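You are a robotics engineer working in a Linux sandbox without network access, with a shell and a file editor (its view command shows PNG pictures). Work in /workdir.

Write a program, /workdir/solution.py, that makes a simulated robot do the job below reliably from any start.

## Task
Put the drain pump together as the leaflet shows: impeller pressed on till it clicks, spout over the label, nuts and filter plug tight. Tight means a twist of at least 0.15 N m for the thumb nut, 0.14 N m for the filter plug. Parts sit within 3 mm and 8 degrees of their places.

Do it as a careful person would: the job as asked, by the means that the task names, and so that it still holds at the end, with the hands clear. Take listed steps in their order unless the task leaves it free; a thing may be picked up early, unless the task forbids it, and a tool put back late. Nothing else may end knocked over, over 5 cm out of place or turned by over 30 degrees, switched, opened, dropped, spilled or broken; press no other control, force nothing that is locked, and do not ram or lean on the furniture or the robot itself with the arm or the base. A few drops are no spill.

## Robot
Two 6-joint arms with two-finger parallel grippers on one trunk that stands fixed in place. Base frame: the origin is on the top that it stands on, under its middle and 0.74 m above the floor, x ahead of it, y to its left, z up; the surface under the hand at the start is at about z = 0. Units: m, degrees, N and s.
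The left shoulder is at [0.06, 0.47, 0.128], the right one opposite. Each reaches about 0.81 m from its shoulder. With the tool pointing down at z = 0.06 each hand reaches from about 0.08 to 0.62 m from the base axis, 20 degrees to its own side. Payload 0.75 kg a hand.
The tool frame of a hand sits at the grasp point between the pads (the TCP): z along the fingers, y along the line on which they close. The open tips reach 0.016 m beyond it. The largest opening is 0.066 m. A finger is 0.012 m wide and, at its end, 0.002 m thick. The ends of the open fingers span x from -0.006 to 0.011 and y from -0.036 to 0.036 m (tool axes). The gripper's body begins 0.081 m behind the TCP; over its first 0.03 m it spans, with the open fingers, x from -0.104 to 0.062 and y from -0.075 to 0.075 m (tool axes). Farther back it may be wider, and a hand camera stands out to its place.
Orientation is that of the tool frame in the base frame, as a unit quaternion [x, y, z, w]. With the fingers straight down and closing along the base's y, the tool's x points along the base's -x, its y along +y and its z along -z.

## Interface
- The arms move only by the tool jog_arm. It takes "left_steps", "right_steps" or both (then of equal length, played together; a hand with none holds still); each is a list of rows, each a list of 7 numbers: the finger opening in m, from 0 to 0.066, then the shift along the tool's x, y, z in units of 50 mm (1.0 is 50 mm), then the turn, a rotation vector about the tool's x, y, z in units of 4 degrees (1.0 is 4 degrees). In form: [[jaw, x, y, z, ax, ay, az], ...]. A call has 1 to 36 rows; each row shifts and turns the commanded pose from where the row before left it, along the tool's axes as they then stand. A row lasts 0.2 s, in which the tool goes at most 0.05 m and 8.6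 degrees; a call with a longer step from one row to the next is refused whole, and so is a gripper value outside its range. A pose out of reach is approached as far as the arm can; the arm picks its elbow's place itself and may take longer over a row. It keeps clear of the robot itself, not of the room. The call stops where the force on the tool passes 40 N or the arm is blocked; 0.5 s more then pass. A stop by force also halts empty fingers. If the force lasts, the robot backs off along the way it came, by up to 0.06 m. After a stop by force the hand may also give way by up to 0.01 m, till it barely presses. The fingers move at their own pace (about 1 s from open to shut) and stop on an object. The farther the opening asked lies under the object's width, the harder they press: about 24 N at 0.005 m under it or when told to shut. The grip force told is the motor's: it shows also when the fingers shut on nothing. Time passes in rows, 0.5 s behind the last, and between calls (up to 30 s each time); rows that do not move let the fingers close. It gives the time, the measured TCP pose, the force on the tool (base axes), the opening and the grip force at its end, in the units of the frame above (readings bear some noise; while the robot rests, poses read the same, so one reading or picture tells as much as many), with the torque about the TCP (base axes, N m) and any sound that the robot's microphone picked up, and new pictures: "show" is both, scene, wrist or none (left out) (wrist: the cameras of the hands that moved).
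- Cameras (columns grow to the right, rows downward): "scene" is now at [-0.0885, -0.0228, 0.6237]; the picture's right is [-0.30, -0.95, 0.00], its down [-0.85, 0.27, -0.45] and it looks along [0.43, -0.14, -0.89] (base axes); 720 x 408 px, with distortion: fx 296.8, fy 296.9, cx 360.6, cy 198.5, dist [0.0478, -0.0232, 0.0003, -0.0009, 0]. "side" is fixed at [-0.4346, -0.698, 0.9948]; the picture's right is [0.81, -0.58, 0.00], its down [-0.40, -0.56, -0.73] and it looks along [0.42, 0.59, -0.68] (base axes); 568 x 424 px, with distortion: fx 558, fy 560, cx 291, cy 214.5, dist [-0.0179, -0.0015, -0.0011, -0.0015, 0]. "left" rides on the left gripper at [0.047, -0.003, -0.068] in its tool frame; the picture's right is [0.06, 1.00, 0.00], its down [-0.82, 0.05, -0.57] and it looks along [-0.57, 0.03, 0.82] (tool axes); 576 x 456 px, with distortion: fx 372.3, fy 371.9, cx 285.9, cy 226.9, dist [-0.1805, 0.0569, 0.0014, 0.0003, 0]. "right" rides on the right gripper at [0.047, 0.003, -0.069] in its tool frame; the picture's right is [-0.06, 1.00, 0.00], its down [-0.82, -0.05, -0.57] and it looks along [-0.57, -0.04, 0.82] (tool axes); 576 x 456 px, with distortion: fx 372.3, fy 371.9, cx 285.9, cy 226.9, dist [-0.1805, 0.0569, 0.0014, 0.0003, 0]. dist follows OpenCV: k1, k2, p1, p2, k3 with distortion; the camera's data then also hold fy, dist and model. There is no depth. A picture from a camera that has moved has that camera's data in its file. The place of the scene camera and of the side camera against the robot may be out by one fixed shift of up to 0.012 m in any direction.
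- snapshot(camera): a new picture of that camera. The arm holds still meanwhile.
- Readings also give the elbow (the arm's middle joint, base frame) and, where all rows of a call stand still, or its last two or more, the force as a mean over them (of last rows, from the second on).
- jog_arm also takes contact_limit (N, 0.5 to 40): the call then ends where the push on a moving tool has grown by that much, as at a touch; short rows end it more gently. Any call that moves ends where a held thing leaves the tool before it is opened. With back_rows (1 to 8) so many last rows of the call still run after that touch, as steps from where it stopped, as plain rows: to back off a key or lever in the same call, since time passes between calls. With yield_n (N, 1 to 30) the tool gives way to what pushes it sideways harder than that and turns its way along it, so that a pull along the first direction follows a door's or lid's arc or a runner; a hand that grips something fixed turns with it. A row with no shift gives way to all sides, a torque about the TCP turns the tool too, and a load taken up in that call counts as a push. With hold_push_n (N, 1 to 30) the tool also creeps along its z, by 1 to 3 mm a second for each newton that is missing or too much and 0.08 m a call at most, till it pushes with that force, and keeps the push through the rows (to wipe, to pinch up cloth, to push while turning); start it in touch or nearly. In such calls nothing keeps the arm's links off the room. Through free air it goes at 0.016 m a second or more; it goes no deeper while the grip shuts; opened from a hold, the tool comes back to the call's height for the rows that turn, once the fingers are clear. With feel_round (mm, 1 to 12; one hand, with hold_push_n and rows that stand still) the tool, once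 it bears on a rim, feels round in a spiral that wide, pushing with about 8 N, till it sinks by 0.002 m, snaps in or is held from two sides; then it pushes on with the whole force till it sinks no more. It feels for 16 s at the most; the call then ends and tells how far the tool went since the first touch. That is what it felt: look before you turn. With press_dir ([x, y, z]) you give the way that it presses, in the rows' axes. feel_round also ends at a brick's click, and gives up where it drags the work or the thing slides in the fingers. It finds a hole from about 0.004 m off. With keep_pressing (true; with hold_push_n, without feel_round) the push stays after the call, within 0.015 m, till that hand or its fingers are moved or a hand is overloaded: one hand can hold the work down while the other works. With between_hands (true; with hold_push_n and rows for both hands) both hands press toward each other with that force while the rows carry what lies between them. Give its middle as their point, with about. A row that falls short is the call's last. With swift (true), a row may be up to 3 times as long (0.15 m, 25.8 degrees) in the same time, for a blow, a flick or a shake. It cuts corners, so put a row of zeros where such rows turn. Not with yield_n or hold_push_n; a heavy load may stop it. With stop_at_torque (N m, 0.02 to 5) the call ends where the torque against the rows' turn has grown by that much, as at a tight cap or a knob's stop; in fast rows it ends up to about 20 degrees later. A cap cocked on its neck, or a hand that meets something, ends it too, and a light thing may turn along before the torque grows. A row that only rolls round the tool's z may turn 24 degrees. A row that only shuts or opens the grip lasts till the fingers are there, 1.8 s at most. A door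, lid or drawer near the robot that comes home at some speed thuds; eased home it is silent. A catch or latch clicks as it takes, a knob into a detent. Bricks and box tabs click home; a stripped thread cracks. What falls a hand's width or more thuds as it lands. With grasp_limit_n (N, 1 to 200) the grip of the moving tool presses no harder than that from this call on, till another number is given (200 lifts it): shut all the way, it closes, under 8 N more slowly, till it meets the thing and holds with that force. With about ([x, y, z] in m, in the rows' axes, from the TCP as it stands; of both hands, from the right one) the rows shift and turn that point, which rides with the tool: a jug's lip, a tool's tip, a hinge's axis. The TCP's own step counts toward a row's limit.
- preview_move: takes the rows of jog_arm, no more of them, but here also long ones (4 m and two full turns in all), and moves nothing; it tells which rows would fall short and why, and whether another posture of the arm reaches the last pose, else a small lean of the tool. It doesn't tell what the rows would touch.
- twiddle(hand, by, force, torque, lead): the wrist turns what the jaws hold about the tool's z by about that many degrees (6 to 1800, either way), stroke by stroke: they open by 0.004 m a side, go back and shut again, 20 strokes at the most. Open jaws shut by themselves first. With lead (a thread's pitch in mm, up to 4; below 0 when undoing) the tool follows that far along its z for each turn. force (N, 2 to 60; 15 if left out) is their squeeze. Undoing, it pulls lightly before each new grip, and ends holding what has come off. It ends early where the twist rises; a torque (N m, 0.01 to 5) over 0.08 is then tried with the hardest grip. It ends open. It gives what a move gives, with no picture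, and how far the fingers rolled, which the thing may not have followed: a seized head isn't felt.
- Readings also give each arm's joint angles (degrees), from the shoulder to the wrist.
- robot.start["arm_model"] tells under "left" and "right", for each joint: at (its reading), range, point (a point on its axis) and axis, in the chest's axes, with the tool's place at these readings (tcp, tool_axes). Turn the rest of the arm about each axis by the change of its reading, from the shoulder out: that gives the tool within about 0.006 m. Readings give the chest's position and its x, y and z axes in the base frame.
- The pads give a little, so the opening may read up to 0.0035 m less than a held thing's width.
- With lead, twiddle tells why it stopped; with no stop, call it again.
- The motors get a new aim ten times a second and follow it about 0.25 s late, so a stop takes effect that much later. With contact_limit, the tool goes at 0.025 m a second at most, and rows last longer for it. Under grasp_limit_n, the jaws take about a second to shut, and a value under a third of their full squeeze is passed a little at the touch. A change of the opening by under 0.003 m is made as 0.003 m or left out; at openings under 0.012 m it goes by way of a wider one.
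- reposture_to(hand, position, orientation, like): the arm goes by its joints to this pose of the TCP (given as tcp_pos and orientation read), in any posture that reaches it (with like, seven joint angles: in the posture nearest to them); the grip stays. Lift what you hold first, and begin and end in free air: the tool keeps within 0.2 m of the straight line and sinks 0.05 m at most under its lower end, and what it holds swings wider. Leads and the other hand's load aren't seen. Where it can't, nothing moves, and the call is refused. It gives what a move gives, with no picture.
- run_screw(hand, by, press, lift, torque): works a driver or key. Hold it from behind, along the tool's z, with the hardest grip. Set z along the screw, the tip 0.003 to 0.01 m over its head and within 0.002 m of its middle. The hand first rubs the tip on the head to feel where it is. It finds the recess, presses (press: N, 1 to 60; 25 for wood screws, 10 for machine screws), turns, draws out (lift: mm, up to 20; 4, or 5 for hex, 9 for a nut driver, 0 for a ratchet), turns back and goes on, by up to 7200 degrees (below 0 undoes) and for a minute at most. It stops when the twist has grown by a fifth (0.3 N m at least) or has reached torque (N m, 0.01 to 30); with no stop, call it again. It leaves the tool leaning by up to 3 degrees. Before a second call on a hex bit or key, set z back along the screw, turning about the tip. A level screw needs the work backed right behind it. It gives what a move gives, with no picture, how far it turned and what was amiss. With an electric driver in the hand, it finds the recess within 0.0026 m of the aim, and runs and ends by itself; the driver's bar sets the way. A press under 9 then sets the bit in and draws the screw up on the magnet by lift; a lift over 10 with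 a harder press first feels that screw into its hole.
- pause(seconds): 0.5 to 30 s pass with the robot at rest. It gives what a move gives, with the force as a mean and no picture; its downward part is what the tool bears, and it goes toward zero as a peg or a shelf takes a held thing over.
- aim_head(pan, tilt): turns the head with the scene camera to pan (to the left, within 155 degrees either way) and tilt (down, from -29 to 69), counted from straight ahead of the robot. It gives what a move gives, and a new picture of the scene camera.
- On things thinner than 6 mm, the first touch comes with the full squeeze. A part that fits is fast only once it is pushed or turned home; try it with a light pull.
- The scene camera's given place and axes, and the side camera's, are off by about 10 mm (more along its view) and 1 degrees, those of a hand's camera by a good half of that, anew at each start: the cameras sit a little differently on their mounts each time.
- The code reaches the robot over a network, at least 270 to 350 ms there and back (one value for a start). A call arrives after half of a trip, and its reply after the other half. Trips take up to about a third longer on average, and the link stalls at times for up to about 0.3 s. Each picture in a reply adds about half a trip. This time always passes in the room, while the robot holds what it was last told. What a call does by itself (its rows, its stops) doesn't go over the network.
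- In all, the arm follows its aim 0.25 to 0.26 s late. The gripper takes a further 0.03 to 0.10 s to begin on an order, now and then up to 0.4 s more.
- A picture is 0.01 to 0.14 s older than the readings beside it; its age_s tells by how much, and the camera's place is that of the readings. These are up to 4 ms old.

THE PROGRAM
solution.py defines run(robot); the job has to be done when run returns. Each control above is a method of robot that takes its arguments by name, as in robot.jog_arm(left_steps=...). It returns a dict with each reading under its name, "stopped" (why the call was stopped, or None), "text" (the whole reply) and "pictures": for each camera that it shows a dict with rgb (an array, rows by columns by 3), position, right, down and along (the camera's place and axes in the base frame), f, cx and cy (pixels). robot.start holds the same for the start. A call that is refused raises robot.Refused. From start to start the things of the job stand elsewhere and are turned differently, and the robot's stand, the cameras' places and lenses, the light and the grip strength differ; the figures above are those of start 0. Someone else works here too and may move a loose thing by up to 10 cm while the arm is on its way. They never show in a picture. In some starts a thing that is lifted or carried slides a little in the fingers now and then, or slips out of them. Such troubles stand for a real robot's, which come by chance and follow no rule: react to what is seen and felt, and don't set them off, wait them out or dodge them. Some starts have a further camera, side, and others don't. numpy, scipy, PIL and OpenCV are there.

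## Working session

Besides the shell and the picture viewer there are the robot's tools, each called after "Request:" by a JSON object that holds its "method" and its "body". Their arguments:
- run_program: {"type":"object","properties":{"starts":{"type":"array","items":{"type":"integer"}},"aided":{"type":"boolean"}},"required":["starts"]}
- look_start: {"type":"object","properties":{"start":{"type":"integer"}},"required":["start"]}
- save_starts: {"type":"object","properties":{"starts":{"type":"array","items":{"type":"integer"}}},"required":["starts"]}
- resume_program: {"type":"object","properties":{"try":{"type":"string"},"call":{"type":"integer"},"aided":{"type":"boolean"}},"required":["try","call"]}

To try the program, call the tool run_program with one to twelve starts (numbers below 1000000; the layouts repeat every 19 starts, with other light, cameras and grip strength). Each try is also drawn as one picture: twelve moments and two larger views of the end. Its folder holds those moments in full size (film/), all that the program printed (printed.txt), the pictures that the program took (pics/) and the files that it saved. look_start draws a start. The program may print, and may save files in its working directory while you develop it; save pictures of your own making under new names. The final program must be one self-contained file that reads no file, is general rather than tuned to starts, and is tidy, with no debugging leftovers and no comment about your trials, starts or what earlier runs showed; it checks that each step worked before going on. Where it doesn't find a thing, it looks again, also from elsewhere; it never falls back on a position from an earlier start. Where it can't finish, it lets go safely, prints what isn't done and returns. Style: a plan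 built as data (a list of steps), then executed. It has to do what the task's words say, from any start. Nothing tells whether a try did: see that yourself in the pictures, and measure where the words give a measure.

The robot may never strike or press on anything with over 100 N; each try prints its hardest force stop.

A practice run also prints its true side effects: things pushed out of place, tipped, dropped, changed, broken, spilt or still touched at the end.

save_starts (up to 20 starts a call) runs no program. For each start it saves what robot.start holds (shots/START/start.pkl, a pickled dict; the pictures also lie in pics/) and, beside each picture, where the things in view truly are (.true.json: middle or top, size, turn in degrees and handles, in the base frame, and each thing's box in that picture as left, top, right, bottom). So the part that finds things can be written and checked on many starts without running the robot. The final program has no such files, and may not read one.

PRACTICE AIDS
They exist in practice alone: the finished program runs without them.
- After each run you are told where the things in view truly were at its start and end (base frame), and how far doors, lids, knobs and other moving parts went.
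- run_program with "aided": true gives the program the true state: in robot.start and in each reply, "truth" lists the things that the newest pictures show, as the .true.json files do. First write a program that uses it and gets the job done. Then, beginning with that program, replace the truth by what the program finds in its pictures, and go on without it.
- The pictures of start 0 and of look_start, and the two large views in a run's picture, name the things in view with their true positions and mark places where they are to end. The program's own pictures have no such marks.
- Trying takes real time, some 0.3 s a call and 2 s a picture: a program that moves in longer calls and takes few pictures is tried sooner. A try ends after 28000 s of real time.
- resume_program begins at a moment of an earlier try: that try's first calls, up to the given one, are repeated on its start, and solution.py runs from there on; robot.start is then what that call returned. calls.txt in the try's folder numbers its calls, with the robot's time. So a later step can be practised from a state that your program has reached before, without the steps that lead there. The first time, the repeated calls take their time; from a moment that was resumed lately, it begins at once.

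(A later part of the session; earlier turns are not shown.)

Request:
{"method": "run_program", "body": {"starts": [7], "aided": true}}

```text
start 7: the program ran to its end; ended at 218 s after 122 calls; force stops 0; side effects: none; picture: runs/010_start7/film.png
truly, at the start (base frame, m): pump motor middle [0.193, 0.0, 0.044], turned -96.0 degrees; rotor middle [0.23, 0.15, 0.041], turned -90.0 degrees; bearing plate middle [0.13, 0.26, 0.018], turned -90.0 degrees; shaft seal middle [0.13, 0.2, 0.016], turned -90.0 degrees; gasket ring middle [0.23, 0.245, 0.022], turned -90.0 degrees; pump housing middle [0.244, -0.261, 0.044], turned -86.0 degrees; impeller middle [0.13, 0.14, 0.018], turned -90.0 degrees; thumb nut middle [0.141, -0.248, 0.019], turned 4.0 degrees; thumb nut middle [0.145, -0.303, 0.019], turned 4.0 degrees; filter plug middle [0.141, -0.183, 0.036], turned 4.0 degrees; pump leaflet middle [0.407, 0.34, 0.133], turned -90.0 degrees; rotor board middle [0.18, 0.2, 0.012], turned -90.0 degrees; housing board middle [0.195, -0.235, 0.021], turned -86.0 degrees
truly, at the end (base frame, m): pump motor middle [0.193, 0.0, 0.044], turned -96.0 degrees; rotor middle [0.193, 0.001, 0.056], turned -96.0 degrees; bearing plate middle [0.193, 0.001, 0.063], turned -96.0 degrees; shaft seal middle [0.152, 0.268, 0.016], turned -100.0 degrees; gasket ring middle [0.23, 0.245, 0.022], turned -90.0 degrees; pump housing middle [0.244, -0.261, 0.044], turned -86.0 degrees; impeller middle [0.13, 0.14, 0.018], turned -90.0 degrees; thumb nut middle [0.141, -0.248, 0.019], turned 4.0 degrees; thumb nut middle [0.145, -0.303, 0.019], turned 4.0 degrees; filter plug middle [0.141, -0.183, 0.036], turned 4.0 degrees; rotor board middle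 [0.18, 0.2, 0.012], turned -90.0 degrees; housing board middle [0.195, -0.235, 0.021], turned -86.0 degrees; pump leaflet middle [0.407, 0.34, 0.133], turned -90.0 degrees
ter load [ 0.04 -0.63 82.84] tilt [0.02 0.24] F [3.1, -6.5, 0.6] 0.00 w 20.90 None TRUE rel [ 1. -1.] z [82. 95.] yaw -96.0 tilt 0
[101] press 0 load [-1.28 -0.12 73.06] tilt [-0.08  0.52] F [2.0, -6.6, 0.8] 0.00 w 20.90 None TRUE rel [-1.  0.] z [72. 86.] yaw -96.0 tilt 0
[102] press 0 load [ 0.17 -0.42 68.5 ] tilt [-0.18  0.96] F [0.9, -4.7, 0.7] 0.01 w 20.90 None TRUE rel [1. 0.] z [68. 81.] yaw -95.0 tilt 1
[103] press 0 load [ 0.54 -2.21 67.23] tilt [-0.35  1.46] F [-0.1, 0.9, -1.8] 0.02 w 20.90 None TRUE rel [ 1. -2.] z [66. 80.] yaw -95.0 tilt 1
[104] press 0 load [ 0.84 -2.95 68.52] tilt [-0.38  1.6 ] F [-0.6, 3.4, -1.8] -0.03 w 20.90 None TRUE rel [ 2. -3.] z [67. 81.] yaw -95.0 tilt 1
[105] press 4 load [ 0.36 -2.5  75.79] tilt [-0.22  1.04] F [-0.8, 4.6, -2.1] -0.05 w 20.90 None TRUE rel [ 1. -2.] z [75. 89.] yaw -96.0 tilt 1
[108] see motor q 0.69 seen 0.42 d [-0.16  0.2   0.21 -0.04 -0.    0.02] 
[108] held plate q 0.74 seen 0.73 slip [-0.11 -0.08  0.31 -0.18 -0.42 -0.14] 
[108] pressed load [ 0.73 -3.24 75.76] tilt [-0.33  1.07] F [1.3, -5.5, -0.6] 0.02 w 20.90 None TRUE rel [ 1. -3.] z [75. 89.] yaw -96.0 tilt 1
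[113] see motor q 0.73 seen 0.60 d [ 0.01  0.09 -0.03  0.    0.05  0.01] 
[113] see plate q 0.77 seen 1.00 d [-0.07  0.45  0.73 -0.07 -0.07 -0.01] 
[113] placed [-0.06  0.41 56.7 ] TRUE rel [0. 1.] z [56. 69.] yaw -96.0 tilt 0
[113] === step 4 call 113 t 203.00
[116] see left board q 0.92 seen 0.87 d [ 0.55  0.04  0.39  0.07 -0.06  0.23] 
[116] search seal ['0.86@[133. 200.]', '0.22@[267. 285.]', '0.25@[227. 262.]', '0.25@[239. 228.]']
[116] see seal q 0.86 seen 1.00 d [ 0.11  0.   -1.18 -0.2   0.53  0.  ] 
[119] see left board q 0.86 seen 0.36 d [-0.2   0.05 -0.05  0.03  0.04 -0.02] 
[119] see seal q 0.81 seen 1.00 d [-0.25  0.15  0.32 -0.03 -0.23  0.01] 
[122] see left board q 0.68 seen 0.24 d [-0.31 -0.32 -0.21  0.02  0.07 -0.06] 
[122] see seal q 0.00 seen 1.00 d [ 0.  0.  0. -0.  0.  0.] MISSED
[122] search seal ['0.24@[250. 238.]', '0.20@[147. 118.]', '0.14@[195. 225.]', '0.19@[192. 238.]']
Traceback (most recent call last):
  File "solution.py", line 1201, in run
    try: fn(Recorder(robot))
         ~~^^^^^^^^^^^^^^^^^
  File "solution.py", line 1139, in run
    action(job, *arguments)
    ~~~~~~^^^^^^^^^^^^^^^^^
  File "solution.py", line 1116, in slide_on
    self.pick(fitting)
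    ~~~~~~~~~^^^^^^^^^
  File "solution.py", line 1039, in pick
    raise Trouble(f"the {part.name} is gone")
<run_path>.Trouble: the seal is gone
```

```bash
cd /workdir && wc -l src/*.py dev/*.py && cat src/10_geometry.py
```

```text
   86 src/10_geometry.py
  355 src/20_vision.py
   87 src/30_things.py
   55 src/40_filter.py
  124 src/50_arm.py
   98 src/60_hand.py
  126 src/70_bench.py
  209 src/80_job.py
   17 dev/an2.py
   93 dev/arm0.py
   44 dev/b_finger.py
   42 dev/b_left.py
   55 dev/b_motor.py
   16 dev/b_motor2.py
   20 dev/b_right.py
   15 dev/b_right2.py
    2 dev/common.py
   55 dev/e1.py
   39 dev/e2.py
   37 dev/e3.py
   35 dev/fitshape.py
   67 dev/hooks.py
   42 dev/kfit.py
   13 dev/t_finger.py
   12 dev/t_scene.py
    5 dev/v1.py
   10 dev/v2.py
    9 dev/v3.py
   98 dev/vis0.py
 1866 total
from dataclasses import dataclass

import cv2
import numpy as np
from scipy.spatial.transform import Rotation

DEG = np.pi / 180
UP = np.array([0.0, 0.0, 1.0])


# ---------------------------------------------------------------- poses

def rotation(vector):
    x, y, z = vector
    angle = np.sqrt(x * x + y * y + z * z)
    k = np.array([[0, -z, y], [z, 0, -x], [-y, x, 0]])
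    if angle < 1e-9:
        return np.eye(3) + k
    return np.eye(3) + np.sin(angle) / angle * k + (1 - np.cos(angle)) / angle ** 2 * k @ k


def rotvec(matrix):
    return Rotation.from_matrix(matrix).as_rotvec()


def frame(position=(0, 0, 0), axes=None):
    pose = np.eye(4)
    pose[:3, 3] = position
    if axes is not None:
        pose[:3, :3] = axes
    return pose


def upright(position, yaw=0.0):
    return frame(position, rotation(UP * yaw))


def step(six):
    """The pose of a shift (first three numbers) and a rotation vector (last three)."""
    return frame(six[:3], rotation(six[3:]))


def unstep(pose):
    return np.r_[pose[:3, 3], rotvec(pose[:3, :3])]


def inverse(pose):
    return frame(-pose[:3, :3].T @ pose[:3, 3], pose[:3, :3].T)


def carry(pose, points):
    return np.asarray(points, float) @ pose[:3, :3].T + pose[:3, 3]


def shifted(pose, by):
    return frame(pose[:3, 3] + by, pose[:3, :3])


def yaw_of(pose):
    return np.arctan2(pose[1, 0], pose[0, 0])


def wrap(angle, period=2 * np.pi):
    return (angle + period / 2) % period - period / 2


def unit(vectors):
    return vectors / (np.linalg.norm(vectors, axis=-1, keepdims=True) + 1e-12)


def spread(x, y, z, tilt, yaw):
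    """The covariance of a pose from standard deviations in mm and degrees."""
    return np.diag(np.square([x, y, z, tilt * DEG, tilt * DEG, yaw * DEG]))


def line(start, goal, stride, turn=6 * DEG):
    """Poses along the straight way to the goal."""
    way = unstep(inverse(start) @ goal)
    count = int(max(np.linalg.norm(way[:3]) / stride, np.linalg.norm(way[3:]) / turn)) + 1
    return [start @ step(way * k / count) for k in range(1, count + 1)]


def jacobian(function, x, delta):
    base = function(x)
    return base, np.stack([(function(x + d) - base) / d.sum() for d in np.diag(delta)], axis=1)
```

```bash
cd /workdir && cat src/50_arm.py src/60_hand.py
```

```text
# ---------------------------------------------------------------- the arms

class Trouble(Exception):
    """A step did not go as it should."""


class Link:
    """The robot and its latest reply."""

    def __init__(self, robot):
        self.robot, self.reply, self.listeners = robot, robot.start, []

    def call(self, control, **arguments):
        try:
            self.reply = {**self.reply, **getattr(self.robot, control)(**arguments)}
        except self.robot.Refused as refusal:
            raise Trouble(f"{control} was refused: {refusal}") from refusal
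        for listener in self.listeners:
            listener()
        return self.reply

    def picture(self, camera):
        self.call("pause", seconds=0.5)
        return Picture(self.call("snapshot", camera=camera)["pictures"][camera])


class Arm:
    """One arm in terms of its motors' angles. It aims beyond each joint's goal by what friction will hold back."""

    JOINTS = [0, 1, 3, 4, 5, 6]
    STIFFNESS = 250e3    # of a joint, in N mm a radian

    def __init__(self, link, side):
        self.link, self.side = link, side
        model = link.reply["arm_model"][side]
        chest = self.read_pose()[:3, 3] - 1000 * np.array(model["tcp"])
        self.zero = np.radians(model["at"])[self.JOINTS]
        self.axes = unit(np.array(model["axis"]))[self.JOINTS]
        self.points = 1000 * np.array(model["point"])[self.JOINTS] + chest
        self.home = frame(self.read_pose()[:3, 3], Rotation.from_matrix(np.transpose(model["tool_axes"])).as_matrix())
        self.lead = {1: np.radians([0.3, 0.1, 0.1, 0.25, 0.35, 0.3]),
                     -1: np.radians([-0.3, -1.6, -1.0, -0.25, -0.3, -0.3])}
        self.aim, self.jaw = self.read_pose(), WIDEST
        self.joints = self.read_joints()

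    def reading(self, name):
        return self.link.reply[f"{self.side}_{name}"]

    def read_pose(self):
        return frame(1000 * np.array(self.reading("tcp_pos")), Rotation.from_quat(self.reading("orientation")).as_matrix())

    def read_joints(self):
        """The joint angles, made finer by the pose that is read with them."""
        joints = np.radians(self.reading("joint angles"))[self.JOINTS]
        pose, slopes = self.forward(joints)
        weights = 1 / np.array([0.07] * 3 + [8e-4] * 3)
        system = np.r_[slopes * weights[:, None], np.eye(6) / 6e-4]
        misfit = np.r_[weights * self.gap(pose, self.read_pose()), np.zeros(6)]
        return joints + np.linalg.lstsq(system, misfit, rcond=None)[0]

    @staticmethod
    def gap(pose, goal):
        return np.r_[goal[:3, 3] - pose[:3, 3], rotvec(goal[:3, :3] @ pose[:3, :3].T)]

    def forward(self, joints):
        """The tool's pose and its slopes by the joints."""
        chain, axes, points = np.eye(4), np.empty((6, 3)), np.empty((6, 3))
        for k, (axis, point) in enumerate(zip(self.axes, self.points)):
            axes[k], points[k] = chain[:3, :3] @ axis, carry(chain, point)
            turn = rotation(axis * (joints[k] - self.zero[k]))
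            chain = chain @ frame(point - turn @ point, turn)
        pose = chain @ self.home
        return pose, np.r_[np.cross(axes, pose[:3, 3] - points).T, axes.T]

    def solve(self, goal, joints):
        for _ in range(40):
            pose, slopes = self.forward(joints)
            change = np.linalg.lstsq(slopes, self.gap(pose, goal), rcond=None)[0]
            size = np.abs(change).max()
            joints = joints + change * min(1, 0.3 / (size + 1e-12))
            if size < 1e-4:
                return joints
        raise Trouble(f"the {self.side} arm cannot reach a pose")

    def send(self, aims, **options):
        """Plays commanded poses as rows."""
        rows = []
        for aim in aims:
            for pose in line(self.aim, aim, 48, 8.3 * DEG):
                change, self.aim = unstep(inverse(self.aim) @ pose), pose
                rows.append([self.jaw / 1000, *map(float, change[:3] / 50), *map(float, change[3:] / DEG / 4)])
        for first in range(0, len(rows), 36):
            reply = self.link.call("jog_arm", **{f"{self.side}_steps": rows[first:first + 36]}, **options)
            if reply["stopped"]:
                break
        return reply

    def follow(self, path, learn=True, push=0.0, **options):
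        """Takes the joints along a path, pushing down with `push` newtons.
        In free air it learns from where they end how far to aim beyond."""
        goal, ways, aims = self.joints, np.zeros(6), []
        lead = np.clip(self.solve(self.aim, goal) - goal, self.lead[-1], self.lead[1])
        for joints in path:
            moves = np.abs(joints - goal) > 0.03 * DEG
            ways, goal = np.where(moves, np.sign(joints - goal), ways), np.where(moves, joints, goal)
            lead = np.select([ways > 0, ways < 0], [self.lead[1], self.lead[-1]], (self.lead[1] + self.lead[-1]) / 2)
            aims.append(self.forward(goal + lead - push * self.forward(goal)[1][2] / self.STIFFNESS)[0])
        reply = self.send(aims + aims[-1:], **options)
        trace("follow", self.side, "err", self.gap(self.forward(goal)[0], self.read_pose())[:3], "dq", (self.joints - goal) / DEG, "ways", ways, "F", self.reading("contact_force"), reply["stopped"] or "")  # dev
        if learn and not reply["stopped"]:
            rate = np.where(np.abs(goal - self.joints) > 0.3 * DEG, 0.8, 0.45)
            for way in (1, -1):
                self.lead[way] += (ways == way) * rate * np.clip(goal - self.joints, -DEG, DEG)
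        return reply

    def reposture(self, joints):
        """Goes by the joints; this also makes the commanded pose known again."""
        self.aim = self.forward(joints + (self.lead[1] + self.lead[-1]) / 2)[0]
        like = np.array(self.reading("joint angles"))
        like[self.JOINTS] = joints / DEG
        return self.link.call("reposture_to", hand=self.side, position=(self.aim[:3, 3] / 1000).tolist(),
                              orientation=Rotation.from_matrix(self.aim[:3, :3]).as_quat().tolist(), like=like.tolist())


DOWN = frame(axes=np.diag([-1.0, 1.0, -1.0]))
SLACK = [0.7] * 3 + [0.2 * DEG] * 3


class Hand(Arm):
    """An arm in terms of where its tool truly is, as its camera has shown."""

    def __init__(self, link, belief, side):
        super().__init__(link, side)
        self.belief = belief
        self.names = self.offsets, self.slack, self.skew = [f"{side} {name}" for name in ("offsets", "slack", "skew")]
        belief.start(self.offsets, np.zeros(6), np.radians([1.5, 1, 1, 2.5, 2.5, 2.5]))
        belief.start(self.slack, np.zeros(6), SLACK)
        belief.start(self.skew, np.zeros(6), [5, 5, 8] + [0.5 * DEG] * 3)
        picture = Picture(link.reply["pictures"][side])
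        self.given_mount = inverse(self.read_pose()) @ picture.camera
        self.slip, self.load, self.hold = f"{side} slip", None, np.eye(4)
        link.listeners.append(self.update)

    def update(self):
        before, self.joints = self.joints, self.read_joints()
        self.belief.fade(self.slack, np.exp(-np.linalg.norm(self.joints - before) / (40 * DEG)), SLACK)

    def pose(self):
        return self.forward(self.joints + self.belief[self.offsets])[0] @ step(self.belief[self.slack])

    def mount(self):
        return self.given_mount @ step(self.belief[self.skew])

    def camera(self):
        return self.pose() @ self.mount()

    def held(self):
        """The pose of the load in the tool's frame."""
        return self.hold @ step(self.belief[self.slip])

    def vantage(self, point, distance, yaw=0.0, lean=0.0):
        """The pose from which the camera faces a point; a lean makes it look more steeply down."""
        pose = upright((0, 0, 0), yaw) @ frame(axes=rotation((0, lean, 0))) @ DOWN
        return shifted(pose, point - carry(pose @ self.given_mount, (0, 0, distance)))

    def opening(self):
        return 1000 * self.reading("grip_width")

    def path(self, poses):
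        """The motors' angles for true poses of the tool."""
        offsets, back, path = self.belief[self.offsets], inverse(step(self.belief[self.slack])), [self.joints]
        for pose in poses:
            path.append(self.solve(pose @ back, path[-1] + offsets) - offsets)
        return path[1:]

    def move(self, *goals, stride=25.0, **options):
        starts = (self.pose(), *goals)
        poses = [pose for start, goal in zip(starts, goals) for pose in line(start, goal, stride)]
        return self.follow(self.path(poses), **options)

    def approach(self, goal, tolerance=0.5, tries=5):
        """Comes down onto a pose, each time from the same side, until it stands close enough."""
        aside = unit(np.cross(UP, goal[:3, 3] - self.points[0]))
        for _ in range(tries):
            self.move(shifted(goal, 5 * UP + 2 * aside), goal, stride=4)
            error = (self.pose() - goal)[:3, 3]
            if np.hypot(*error[:2]) < tolerance and abs(error[2]) < 1 + tolerance:
                break
        note("approach", _ + 1, error)  # dev

    def rise(self, by, stride=8.0):
        self.move(shifted(self.pose(), by * UP), stride=stride, learn=False)

    def grip(self, opening, **options):
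        self.jaw = opening
        return self.send([self.aim], **options)

    def picture(self):
        """A picture of the hand's camera, with the fingers masked."""
        picture = self.link.picture(self.side)
        self.mask(picture)
        return picture

    def mask(self, picture):
        for shadow in finger_shadows(self.opening()):
            corners = picture.pixels(carry(inverse(self.mount()), shadow))
            cv2.fillPoly(picture.hidden, [corners.astype(np.int32)], 1.0)
        picture.hidden = cv2.dilate(picture.hidden, np.ones((7, 7)))

    def find_fingers(self, picture):
        """Learns how the camera sits on the hand."""
        picture.hidden[:] = 0
        edges = finger_outline(self.opening())
        expectation = self.belief.expect(lambda: inverse(self.mount()), [self.skew], 60)
        match = locate(picture, lambda pose: edges, *expectation[:2])
        if match.quality > 0.6:
            self.belief.learn(expectation, match)
        self.mask(picture)
        note("fingers", self.side, match.quality, self.belief[self.skew][:3])  # dev
        return match.quality > 0.6
```

```bash
cd /workdir && cat src/70_bench.py src/80_job.py
```

```text
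# ---------------------------------------------------------------- finding things

class Thing:
    """A thing that stands upright, on the table or on its carrier."""

    def __init__(self, belief, name, shape):
        self.belief, self.name, self.shape = belief, name, shape
        self.known, self.carrier = False, None

    def names(self):
        return [self.name] + (self.carrier.names() if self.carrier else [])

    def put(self, pose, across, up, yaw, carrier=None):
        """Sets where the thing stands, and how unsure that is in mm and degrees."""
        self.belief.start(self.name, [*pose[:3, 3], yaw_of(pose)], [across, across, up, yaw * DEG])
        self.known, self.carrier = True, carrier

    def doubt(self, across, up, yaw):
        self.belief.loosen(self.name, [across, across, up, yaw * DEG])

    def local(self):
        return upright(self.belief[self.name][:3], self.belief[self.name][3])

    def pose(self):
        return self.carrier.pose() @ self.local() if self.carrier else self.local()

    def place(self):
        return self.pose()[:3, 3]


class Bench:
    """The things of the job, and what the cameras tell of them."""

    def __init__(self, link, belief):
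        self.link, self.belief = link, belief
        self.motor = Thing(belief, "motor", MOTOR)
        self.boards = {side: Thing(belief, f"{side} board", BOARD) for side in ("left", "right")}
        self.parts = {}

    def things(self):
        return [thing for thing in (self.motor, *self.parts.values()) if thing.known]

    def survey(self, picture):
        """Finds the boards and the motor in a picture of the scene camera."""
        def best(shape, centre, reach, gap, least):
            back = inverse(picture.camera)
            matches = [locate(picture, seen_as(shape.solids), back @ pose, spread(10, 10, 10, 1.2, 6), 3)
                       for pose in sweep(picture, picture.camera, shape, centre, reach, lambda spots: 0, gap)]
            note("survey", np.array([match.score for match in matches]))  # dev
            poses = [picture.camera @ match.pose for match in sorted(matches, key=lambda match: -match.score)
                     if match.score > least]
            return [upright(pose[:3, 3] * (1, 1, 0), yaw_of(pose)) for pose in poses]

        boards = best(BOARD, (250, 0), 450, 5, 0.6)[:2]
        if len(boards) < 2:
            return False
        middle = (boards[0] + boards[1])[:2, 3] / 2
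        motors = best(MOTOR, middle, 100, 3, 0.48) or best(MOTOR, middle, 350, 3, 0.48)
        if not motors:
            return False
        self.motor.put(motors[0], 15, 0.3, 2)
        for board, pose in zip(self.boards.values(), sorted(boards, key=lambda pose: -pose[1, 3])):
            board.put(upright(pose[:3, 3], wrap(yaw_of(pose), BOARD.period)), 15, 0.3, 2)
        return True

    def screens(self, hand, thing):
        """What may hide a thing from the hand's camera."""
        back = inverse(hand.camera())
        near = [(other.shape.solids, back @ other.pose()) for other in self.things() if other is not thing
                and np.linalg.norm(other.place() - thing.place()) < other.shape.radius + thing.shape.radius + 50]
        if hand.load:
            near.append((hand.load.shape.solids, inverse(hand.mount()) @ hand.held()))
        return near

    def observe(self, hand, picture, thing, least=0.45):
        """Looks for a thing where it is expected, and learns from it if it is there."""
        expectation = self.belief.expect(lambda: inverse(hand.camera()) @ thing.pose(), hand.names + thing.names(),
                                         thing.shape.radius)
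        outline = seen_as(thing.shape.solids, self.screens(hand, thing))
        match = locate(picture, outline, *expectation[:2])
        good = match.quality > least and match.seen > 0.12
        show(picture, outline(match.pose), match.pose, f"{thing.name} {match.quality:.2f}")  # dev
        note("see", thing.name, "q", match.quality, "seen", match.seen, "d", unstep(inverse(expectation[0]) @ match.pose) / [1, 1, 1, DEG, DEG, DEG], "" if good else "MISSED")  # dev
        if good:
            self.belief.learn(expectation, match)
        return good

    def observe_load(self, hand, picture, least=0.4):
        """Sees how the load sits in the fingers."""
        shape = hand.load.shape
        expectation = self.belief.expect(lambda: inverse(hand.mount()) @ hand.held(), [hand.skew, hand.slip],
                                         shape.radius)
        match = locate(picture, seen_as(shape.solids), *expectation[:2])
        good = match.quality > least
        show(picture, seen_as(shape.solids)(match.pose), match.pose, f"held {match.quality:.2f}")  # dev
        if good:
            self.belief.learn(expectation, match)
        note("held", hand.load.name, "q", match.quality, "seen", match.seen, "slip", self.belief[hand.slip] / [1, 1, 1, DEG, DEG, DEG], "" if good else "MISSED")  # dev
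        return good

    def ground(self, spots):
        """The height of the table or board at these spots."""
        on_board = sum((np.abs(carry(inverse(board.pose()), spots)[..., :2]) < BOARD_HALF).all(-1)
                       for board in self.boards.values())
        return BOARD_TOP * (on_board > 0)

    def search(self, hand, picture, part, centre, reach, least=0.5):
        """Looks for a part all over an area."""
        camera, shape = hand.camera(), part.shape
        lift = np.mean(shape.rests)
        taken = [other for other in self.things() if other is not part and other.shape is shape]
        matches = [locate(picture, seen_as(shape.solids), inverse(camera) @ pose,
                          spread(4, 4, 1 + lift, 0.7, 8 if shape.period else 0.1), 3)
                   for pose in sweep(picture, camera, shape, centre, reach, lambda spots: self.ground(spots) + lift,
                                     max(3, shape.radius / 9))
                   if all(np.linalg.norm(pose[:3, 3] - other.place()) > shape.radius for other in taken)]
        note("search", part.name, [f'{m.score:.2f}@{(camera @ m.pose)[:2, 3].round()}' for m in matches])  # dev
        match = max(matches, key=lambda match: match.score, default=None)
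        if match is None or match.score < least:
            return False
        pose = camera @ match.pose
        part.put(upright((*pose[:2, 3], self.ground(pose[:3, 3]) + lift), yaw_of(pose)), 6, 0.5 + lift,
                 8 if shape.period else 0.1)
        return self.observe(hand, picture, part)


# ---------------------------------------------------------------- the job

@dataclass
class Grip:
    """How a part is taken: the fingertips' height over its foot, and the point of the tool that its axis lies on."""
    height: float
    width: float
    force: float = 200.0
    axis: tuple = (PAD, 0.0)
    yaw: float = 0.0          # of the hand against the part, where the part is not round
    gap: float = 22.0         # how much wider the fingers open

    def tool(self, place, yaw):
        return upright(place + (self.height + TIP) * UP, yaw) @ DOWN @ frame((-self.axis[0], -self.axis[1], 0))


@dataclass
class Fitting:
    """A part and its place in the motor's frame: its foot first meets the pump at `rim` and ends at `seat`."""
    name: str
    shape: Shape
    side: str
    grip: Grip
    rim: float
    seat: float
    at: tuple = (0.0, 0.0)
    guide: str = None         # the part whose axis it goes onto
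    yaw: float = 0.0          # of the hand against the motor
    push: float = 0.0


class Job:
    def __init__(self, robot):
        self.link, self.belief = Link(robot), Belief()
        self.hands = {side: Hand(self.link, self.belief, side) for side in ("left", "right")}
        self.bench = Bench(self.link, self.belief)
        self.motor, self.parts = self.bench.motor, self.bench.parts

    # ------------------------------------------------------------ getting about

    def travel(self, hand, goal, clear=150.0):
        """Goes to a pose by way of a height at which the TCP clears everything."""
        start = hand.pose()
        if np.linalg.norm((goal - start)[:2, 3]) < 15:
            return hand.move(goal)
        height = max(clear, min(start[2, 3], goal[2, 3]))
        hand.move(*(shifted(pose, max(height - pose[2, 3], 0) * UP) for pose in (start, goal)), goal)

    def park(self, side):
        hand = self.hands[side]
        rest = shifted(DOWN, (230, 340 if side == "left" else -340, 220))
        hand.move(*(shifted(pose, max(max(hand.pose()[2, 3], 220) - pose[2, 3], 0) * UP) for pose in (hand.pose(), rest)),
                  rest, learn=False)
        hand.reposture(hand.joints)

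    def survey(self):
        start = self.link.robot.start["pictures"]
        for side, hand in self.hands.items():
            hand.find_fingers(Picture(start[side]))
        for side in self.hands:
            self.park(side)
        if not self.bench.survey(Picture(start["scene"])):
            raise Trouble("the motor and the boards are not in sight")

    def calibrate(self, side):
        hand = self.hands[side]
        inward = -1 if side == "left" else 1
        for yaw, lean, distance in ((60, 15, 220), (90, 0, 190), (20, 25, 190)):
            self.travel(hand, hand.vantage(self.motor.place() + FLANGE * UP, distance, inward * yaw * DEG, lean * DEG))
            picture = hand.picture()
            hand.find_fingers(picture)
            self.bench.observe(hand, picture, self.motor)

    def look(self, hand, anchor):
        picture = hand.picture()
        anchor.doubt(0.3, 0, 0.2)
        self.bench.observe(hand, picture, anchor)
        return picture

    # ------------------------------------------------------------ taking a part

    def find(self, hand, part):
        board = self.bench.boards[hand.side]
        self.travel(hand, hand.vantage(board.place() + BOARD_TOP * UP, 270, 0, 15 * DEG))
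        picture = self.look(hand, board)
        if not self.bench.search(hand, picture, part, board.place(), 140):
            raise Trouble(f"the {part.name} is not in sight")

    def pick(self, fitting):
        hand, grip = self.hands[fitting.side], fitting.grip
        part = self.parts.setdefault(fitting.name, Thing(self.belief, fitting.name, fitting.shape))
        board = self.bench.boards[hand.side]
        hand.jaw = WIDEST
        self.find(hand, part)

        def over(up):
            yaw = wrap(yaw_of(part.pose()) + grip.yaw, part.shape.period) if part.shape.period else 0.0
            return shifted(grip.tool(part.place(), yaw), up * UP)

        clear = part.shape.height - grip.height
        hand.jaw = min(grip.width + grip.gap, WIDEST)
        for up in (clear + 45, clear + 8):
            self.travel(hand, over(up))
            picture = self.look(hand, board)
            if not self.bench.observe(hand, picture, part) and not self.bench.search(hand, picture, part, part.place(), 120):
                raise Trouble(f"the {part.name} is gone")
        hand.approach(over(3), 1.0)
        self.bench.observe(hand, self.look(hand, board), part)
        hand.approach(over(0), 0.8)
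        hand.grip(0, grasp_limit_n=grip.force)
        hand.hold = inverse(hand.pose()) @ part.pose()
        note("grip", hand.opening(), hand.reading("gripper_force"), hand.hold[:3, 3])  # dev
        hand.hold[1, 3] = grip.axis[1]
        hand.load, part.known = part, False
        self.belief.start(hand.slip, np.zeros(6), [1, 1, 1, 2 * DEG, 2 * DEG, 2 * DEG])
        hand.rise(32, stride=5)
        self.bench.observe_load(hand, hand.picture())

    # ------------------------------------------------------------ putting it on

    def axis(self, fitting):
        return self.parts[fitting.guide].place()[:2] if fitting.guide else carry(self.motor.pose(), (*fitting.at, 0))[:2]

    def over(self, hand, fitting, foot):
        """The tool's pose that holds the load upright over its place, with its foot at this height."""
        yaw, back = yaw_of(self.motor.pose()), inverse(hand.held())
        if fitting.shape is not HOUSING:
            yaw += fitting.yaw + yaw_of(DOWN) - yaw_of(back)
        return upright((*self.axis(fitting), foot), yaw) @ back

    def foot(self, hand):
        return (hand.pose() @ hand.held())[2, 3]

    def report(self, hand, fitting, tag):  # dev
        held = hand.pose() @ hand.held()  # dev
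        note(tag, "load", held[:3, 3] - self.motor.place(), "tilt", held[:2, 2] / DEG, "F", hand.reading("contact_force"), hand.reading("wrist_torque")[2], "w", hand.opening(), self.link.reply.get("sound"), truth(self, fitting.name))  # dev

    def aim(self, hand, fitting):
        self.travel(hand, self.over(hand, fitting, max(fitting.rim, STUD_TOP) + 15), clear=hand.held()[2, 3] + 145)
        for up, tolerance in ((12, 3.0), (3, 1.0)):
            hand.approach(self.over(hand, fitting, fitting.rim + up), tolerance)
            self.belief.loosen(hand.slip, [0.3, 0.3, 0.3, 0.5 * DEG, 0.5 * DEG, 0.5 * DEG])
            self.bench.observe_load(hand, self.look(hand, self.motor))
            self.report(hand, fitting, "hover")  # dev

    def enter(self, hand, fitting, depth=5.0):
        for _ in range(6):
            hand.approach(self.over(hand, fitting, fitting.rim + 2))
            hand.move(self.over(hand, fitting, fitting.rim - depth), stride=1.5, learn=False)
            self.report(hand, fitting, "enter")  # dev
            if self.foot(hand) < fitting.rim - depth / 2:
                return
            self.bench.observe_load(hand, self.look(hand, self.motor))
            self.report(hand, fitting, "on rim")  # dev
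        raise Trouble(f"the {fitting.name} does not go on")

    def press(self, hand, fitting):
        for push in np.arange(0, fitting.push + 1, 4):
            for _ in range(4):
                before = self.foot(hand)
                hand.move(self.over(hand, fitting, max(before - (2 if push else 12), fitting.seat - 1.5)), stride=1.5, learn=False, push=push)
                self.report(hand, fitting, f"press {push}")  # dev
                if self.foot(hand) > before - 1:
                    break
            if self.foot(hand) < fitting.seat + 0.7:
                break
        hand.move(hand.pose(), learn=False)

    def release(self, hand, fitting):
        part = hand.load
        local = inverse(self.motor.pose()) @ hand.pose() @ hand.held()
        hand.grip(fitting.grip.width + 10)
        hand.load = None
        part.put(upright((*fitting.at, fitting.seat), yaw_of(local)), 0.7, 3, 5 if part.shape.period else 0.1, self.motor)
        hand.rise(max(fitting.rim, STUD_TOP) + 20 + TIP - hand.pose()[2, 3])
        hand.grip(WIDEST)
        picture = self.look(hand, self.motor)
        self.bench.observe(hand, picture, part)
        note("placed", part.local()[:3, 3], truth(self, part.name))  # dev

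    def slide_on(self, fitting):
        hand = self.hands[fitting.side]
        self.pick(fitting)
        self.aim(hand, fitting)
        self.enter(hand, fitting)
        self.press(hand, fitting)
        self.bench.observe_load(hand, self.look(hand, self.motor))
        self.report(hand, fitting, "pressed")  # dev
        self.release(hand, fitting)


PLAN = [
    ("find the motor and the boards", Job.survey),
    ("look at the motor with the left hand", Job.calibrate, "left"),
    ("rotor", Job.slide_on, Fitting("rotor", ROTOR, "left", Grip(37, 8), FLANGE, 26)),
    ("plate", Job.slide_on, Fitting("plate", PLATE, "left", Grip(6.5, 21), 86, 56, guide="rotor", push=4)),
    ("seal", Job.slide_on, Fitting("seal", SEAL, "left", Grip(2.5, 19, 5), 86, 69, guide="rotor", push=12)),
    ("impeller", Job.slide_on, Fitting("impeller", IMPELLER, "left", Grip(6.5, 17, yaw=45 * DEG, gap=12), 86, 72, guide="rotor", push=28)),
]


def run(robot):
    job = Job(robot)
    for index, (title, action, *arguments) in enumerate(PLAN):
        checkpoint(job, index)  # dev
        action(job, *arguments)
    checkpoint(job, len(PLAN))  # dev
```

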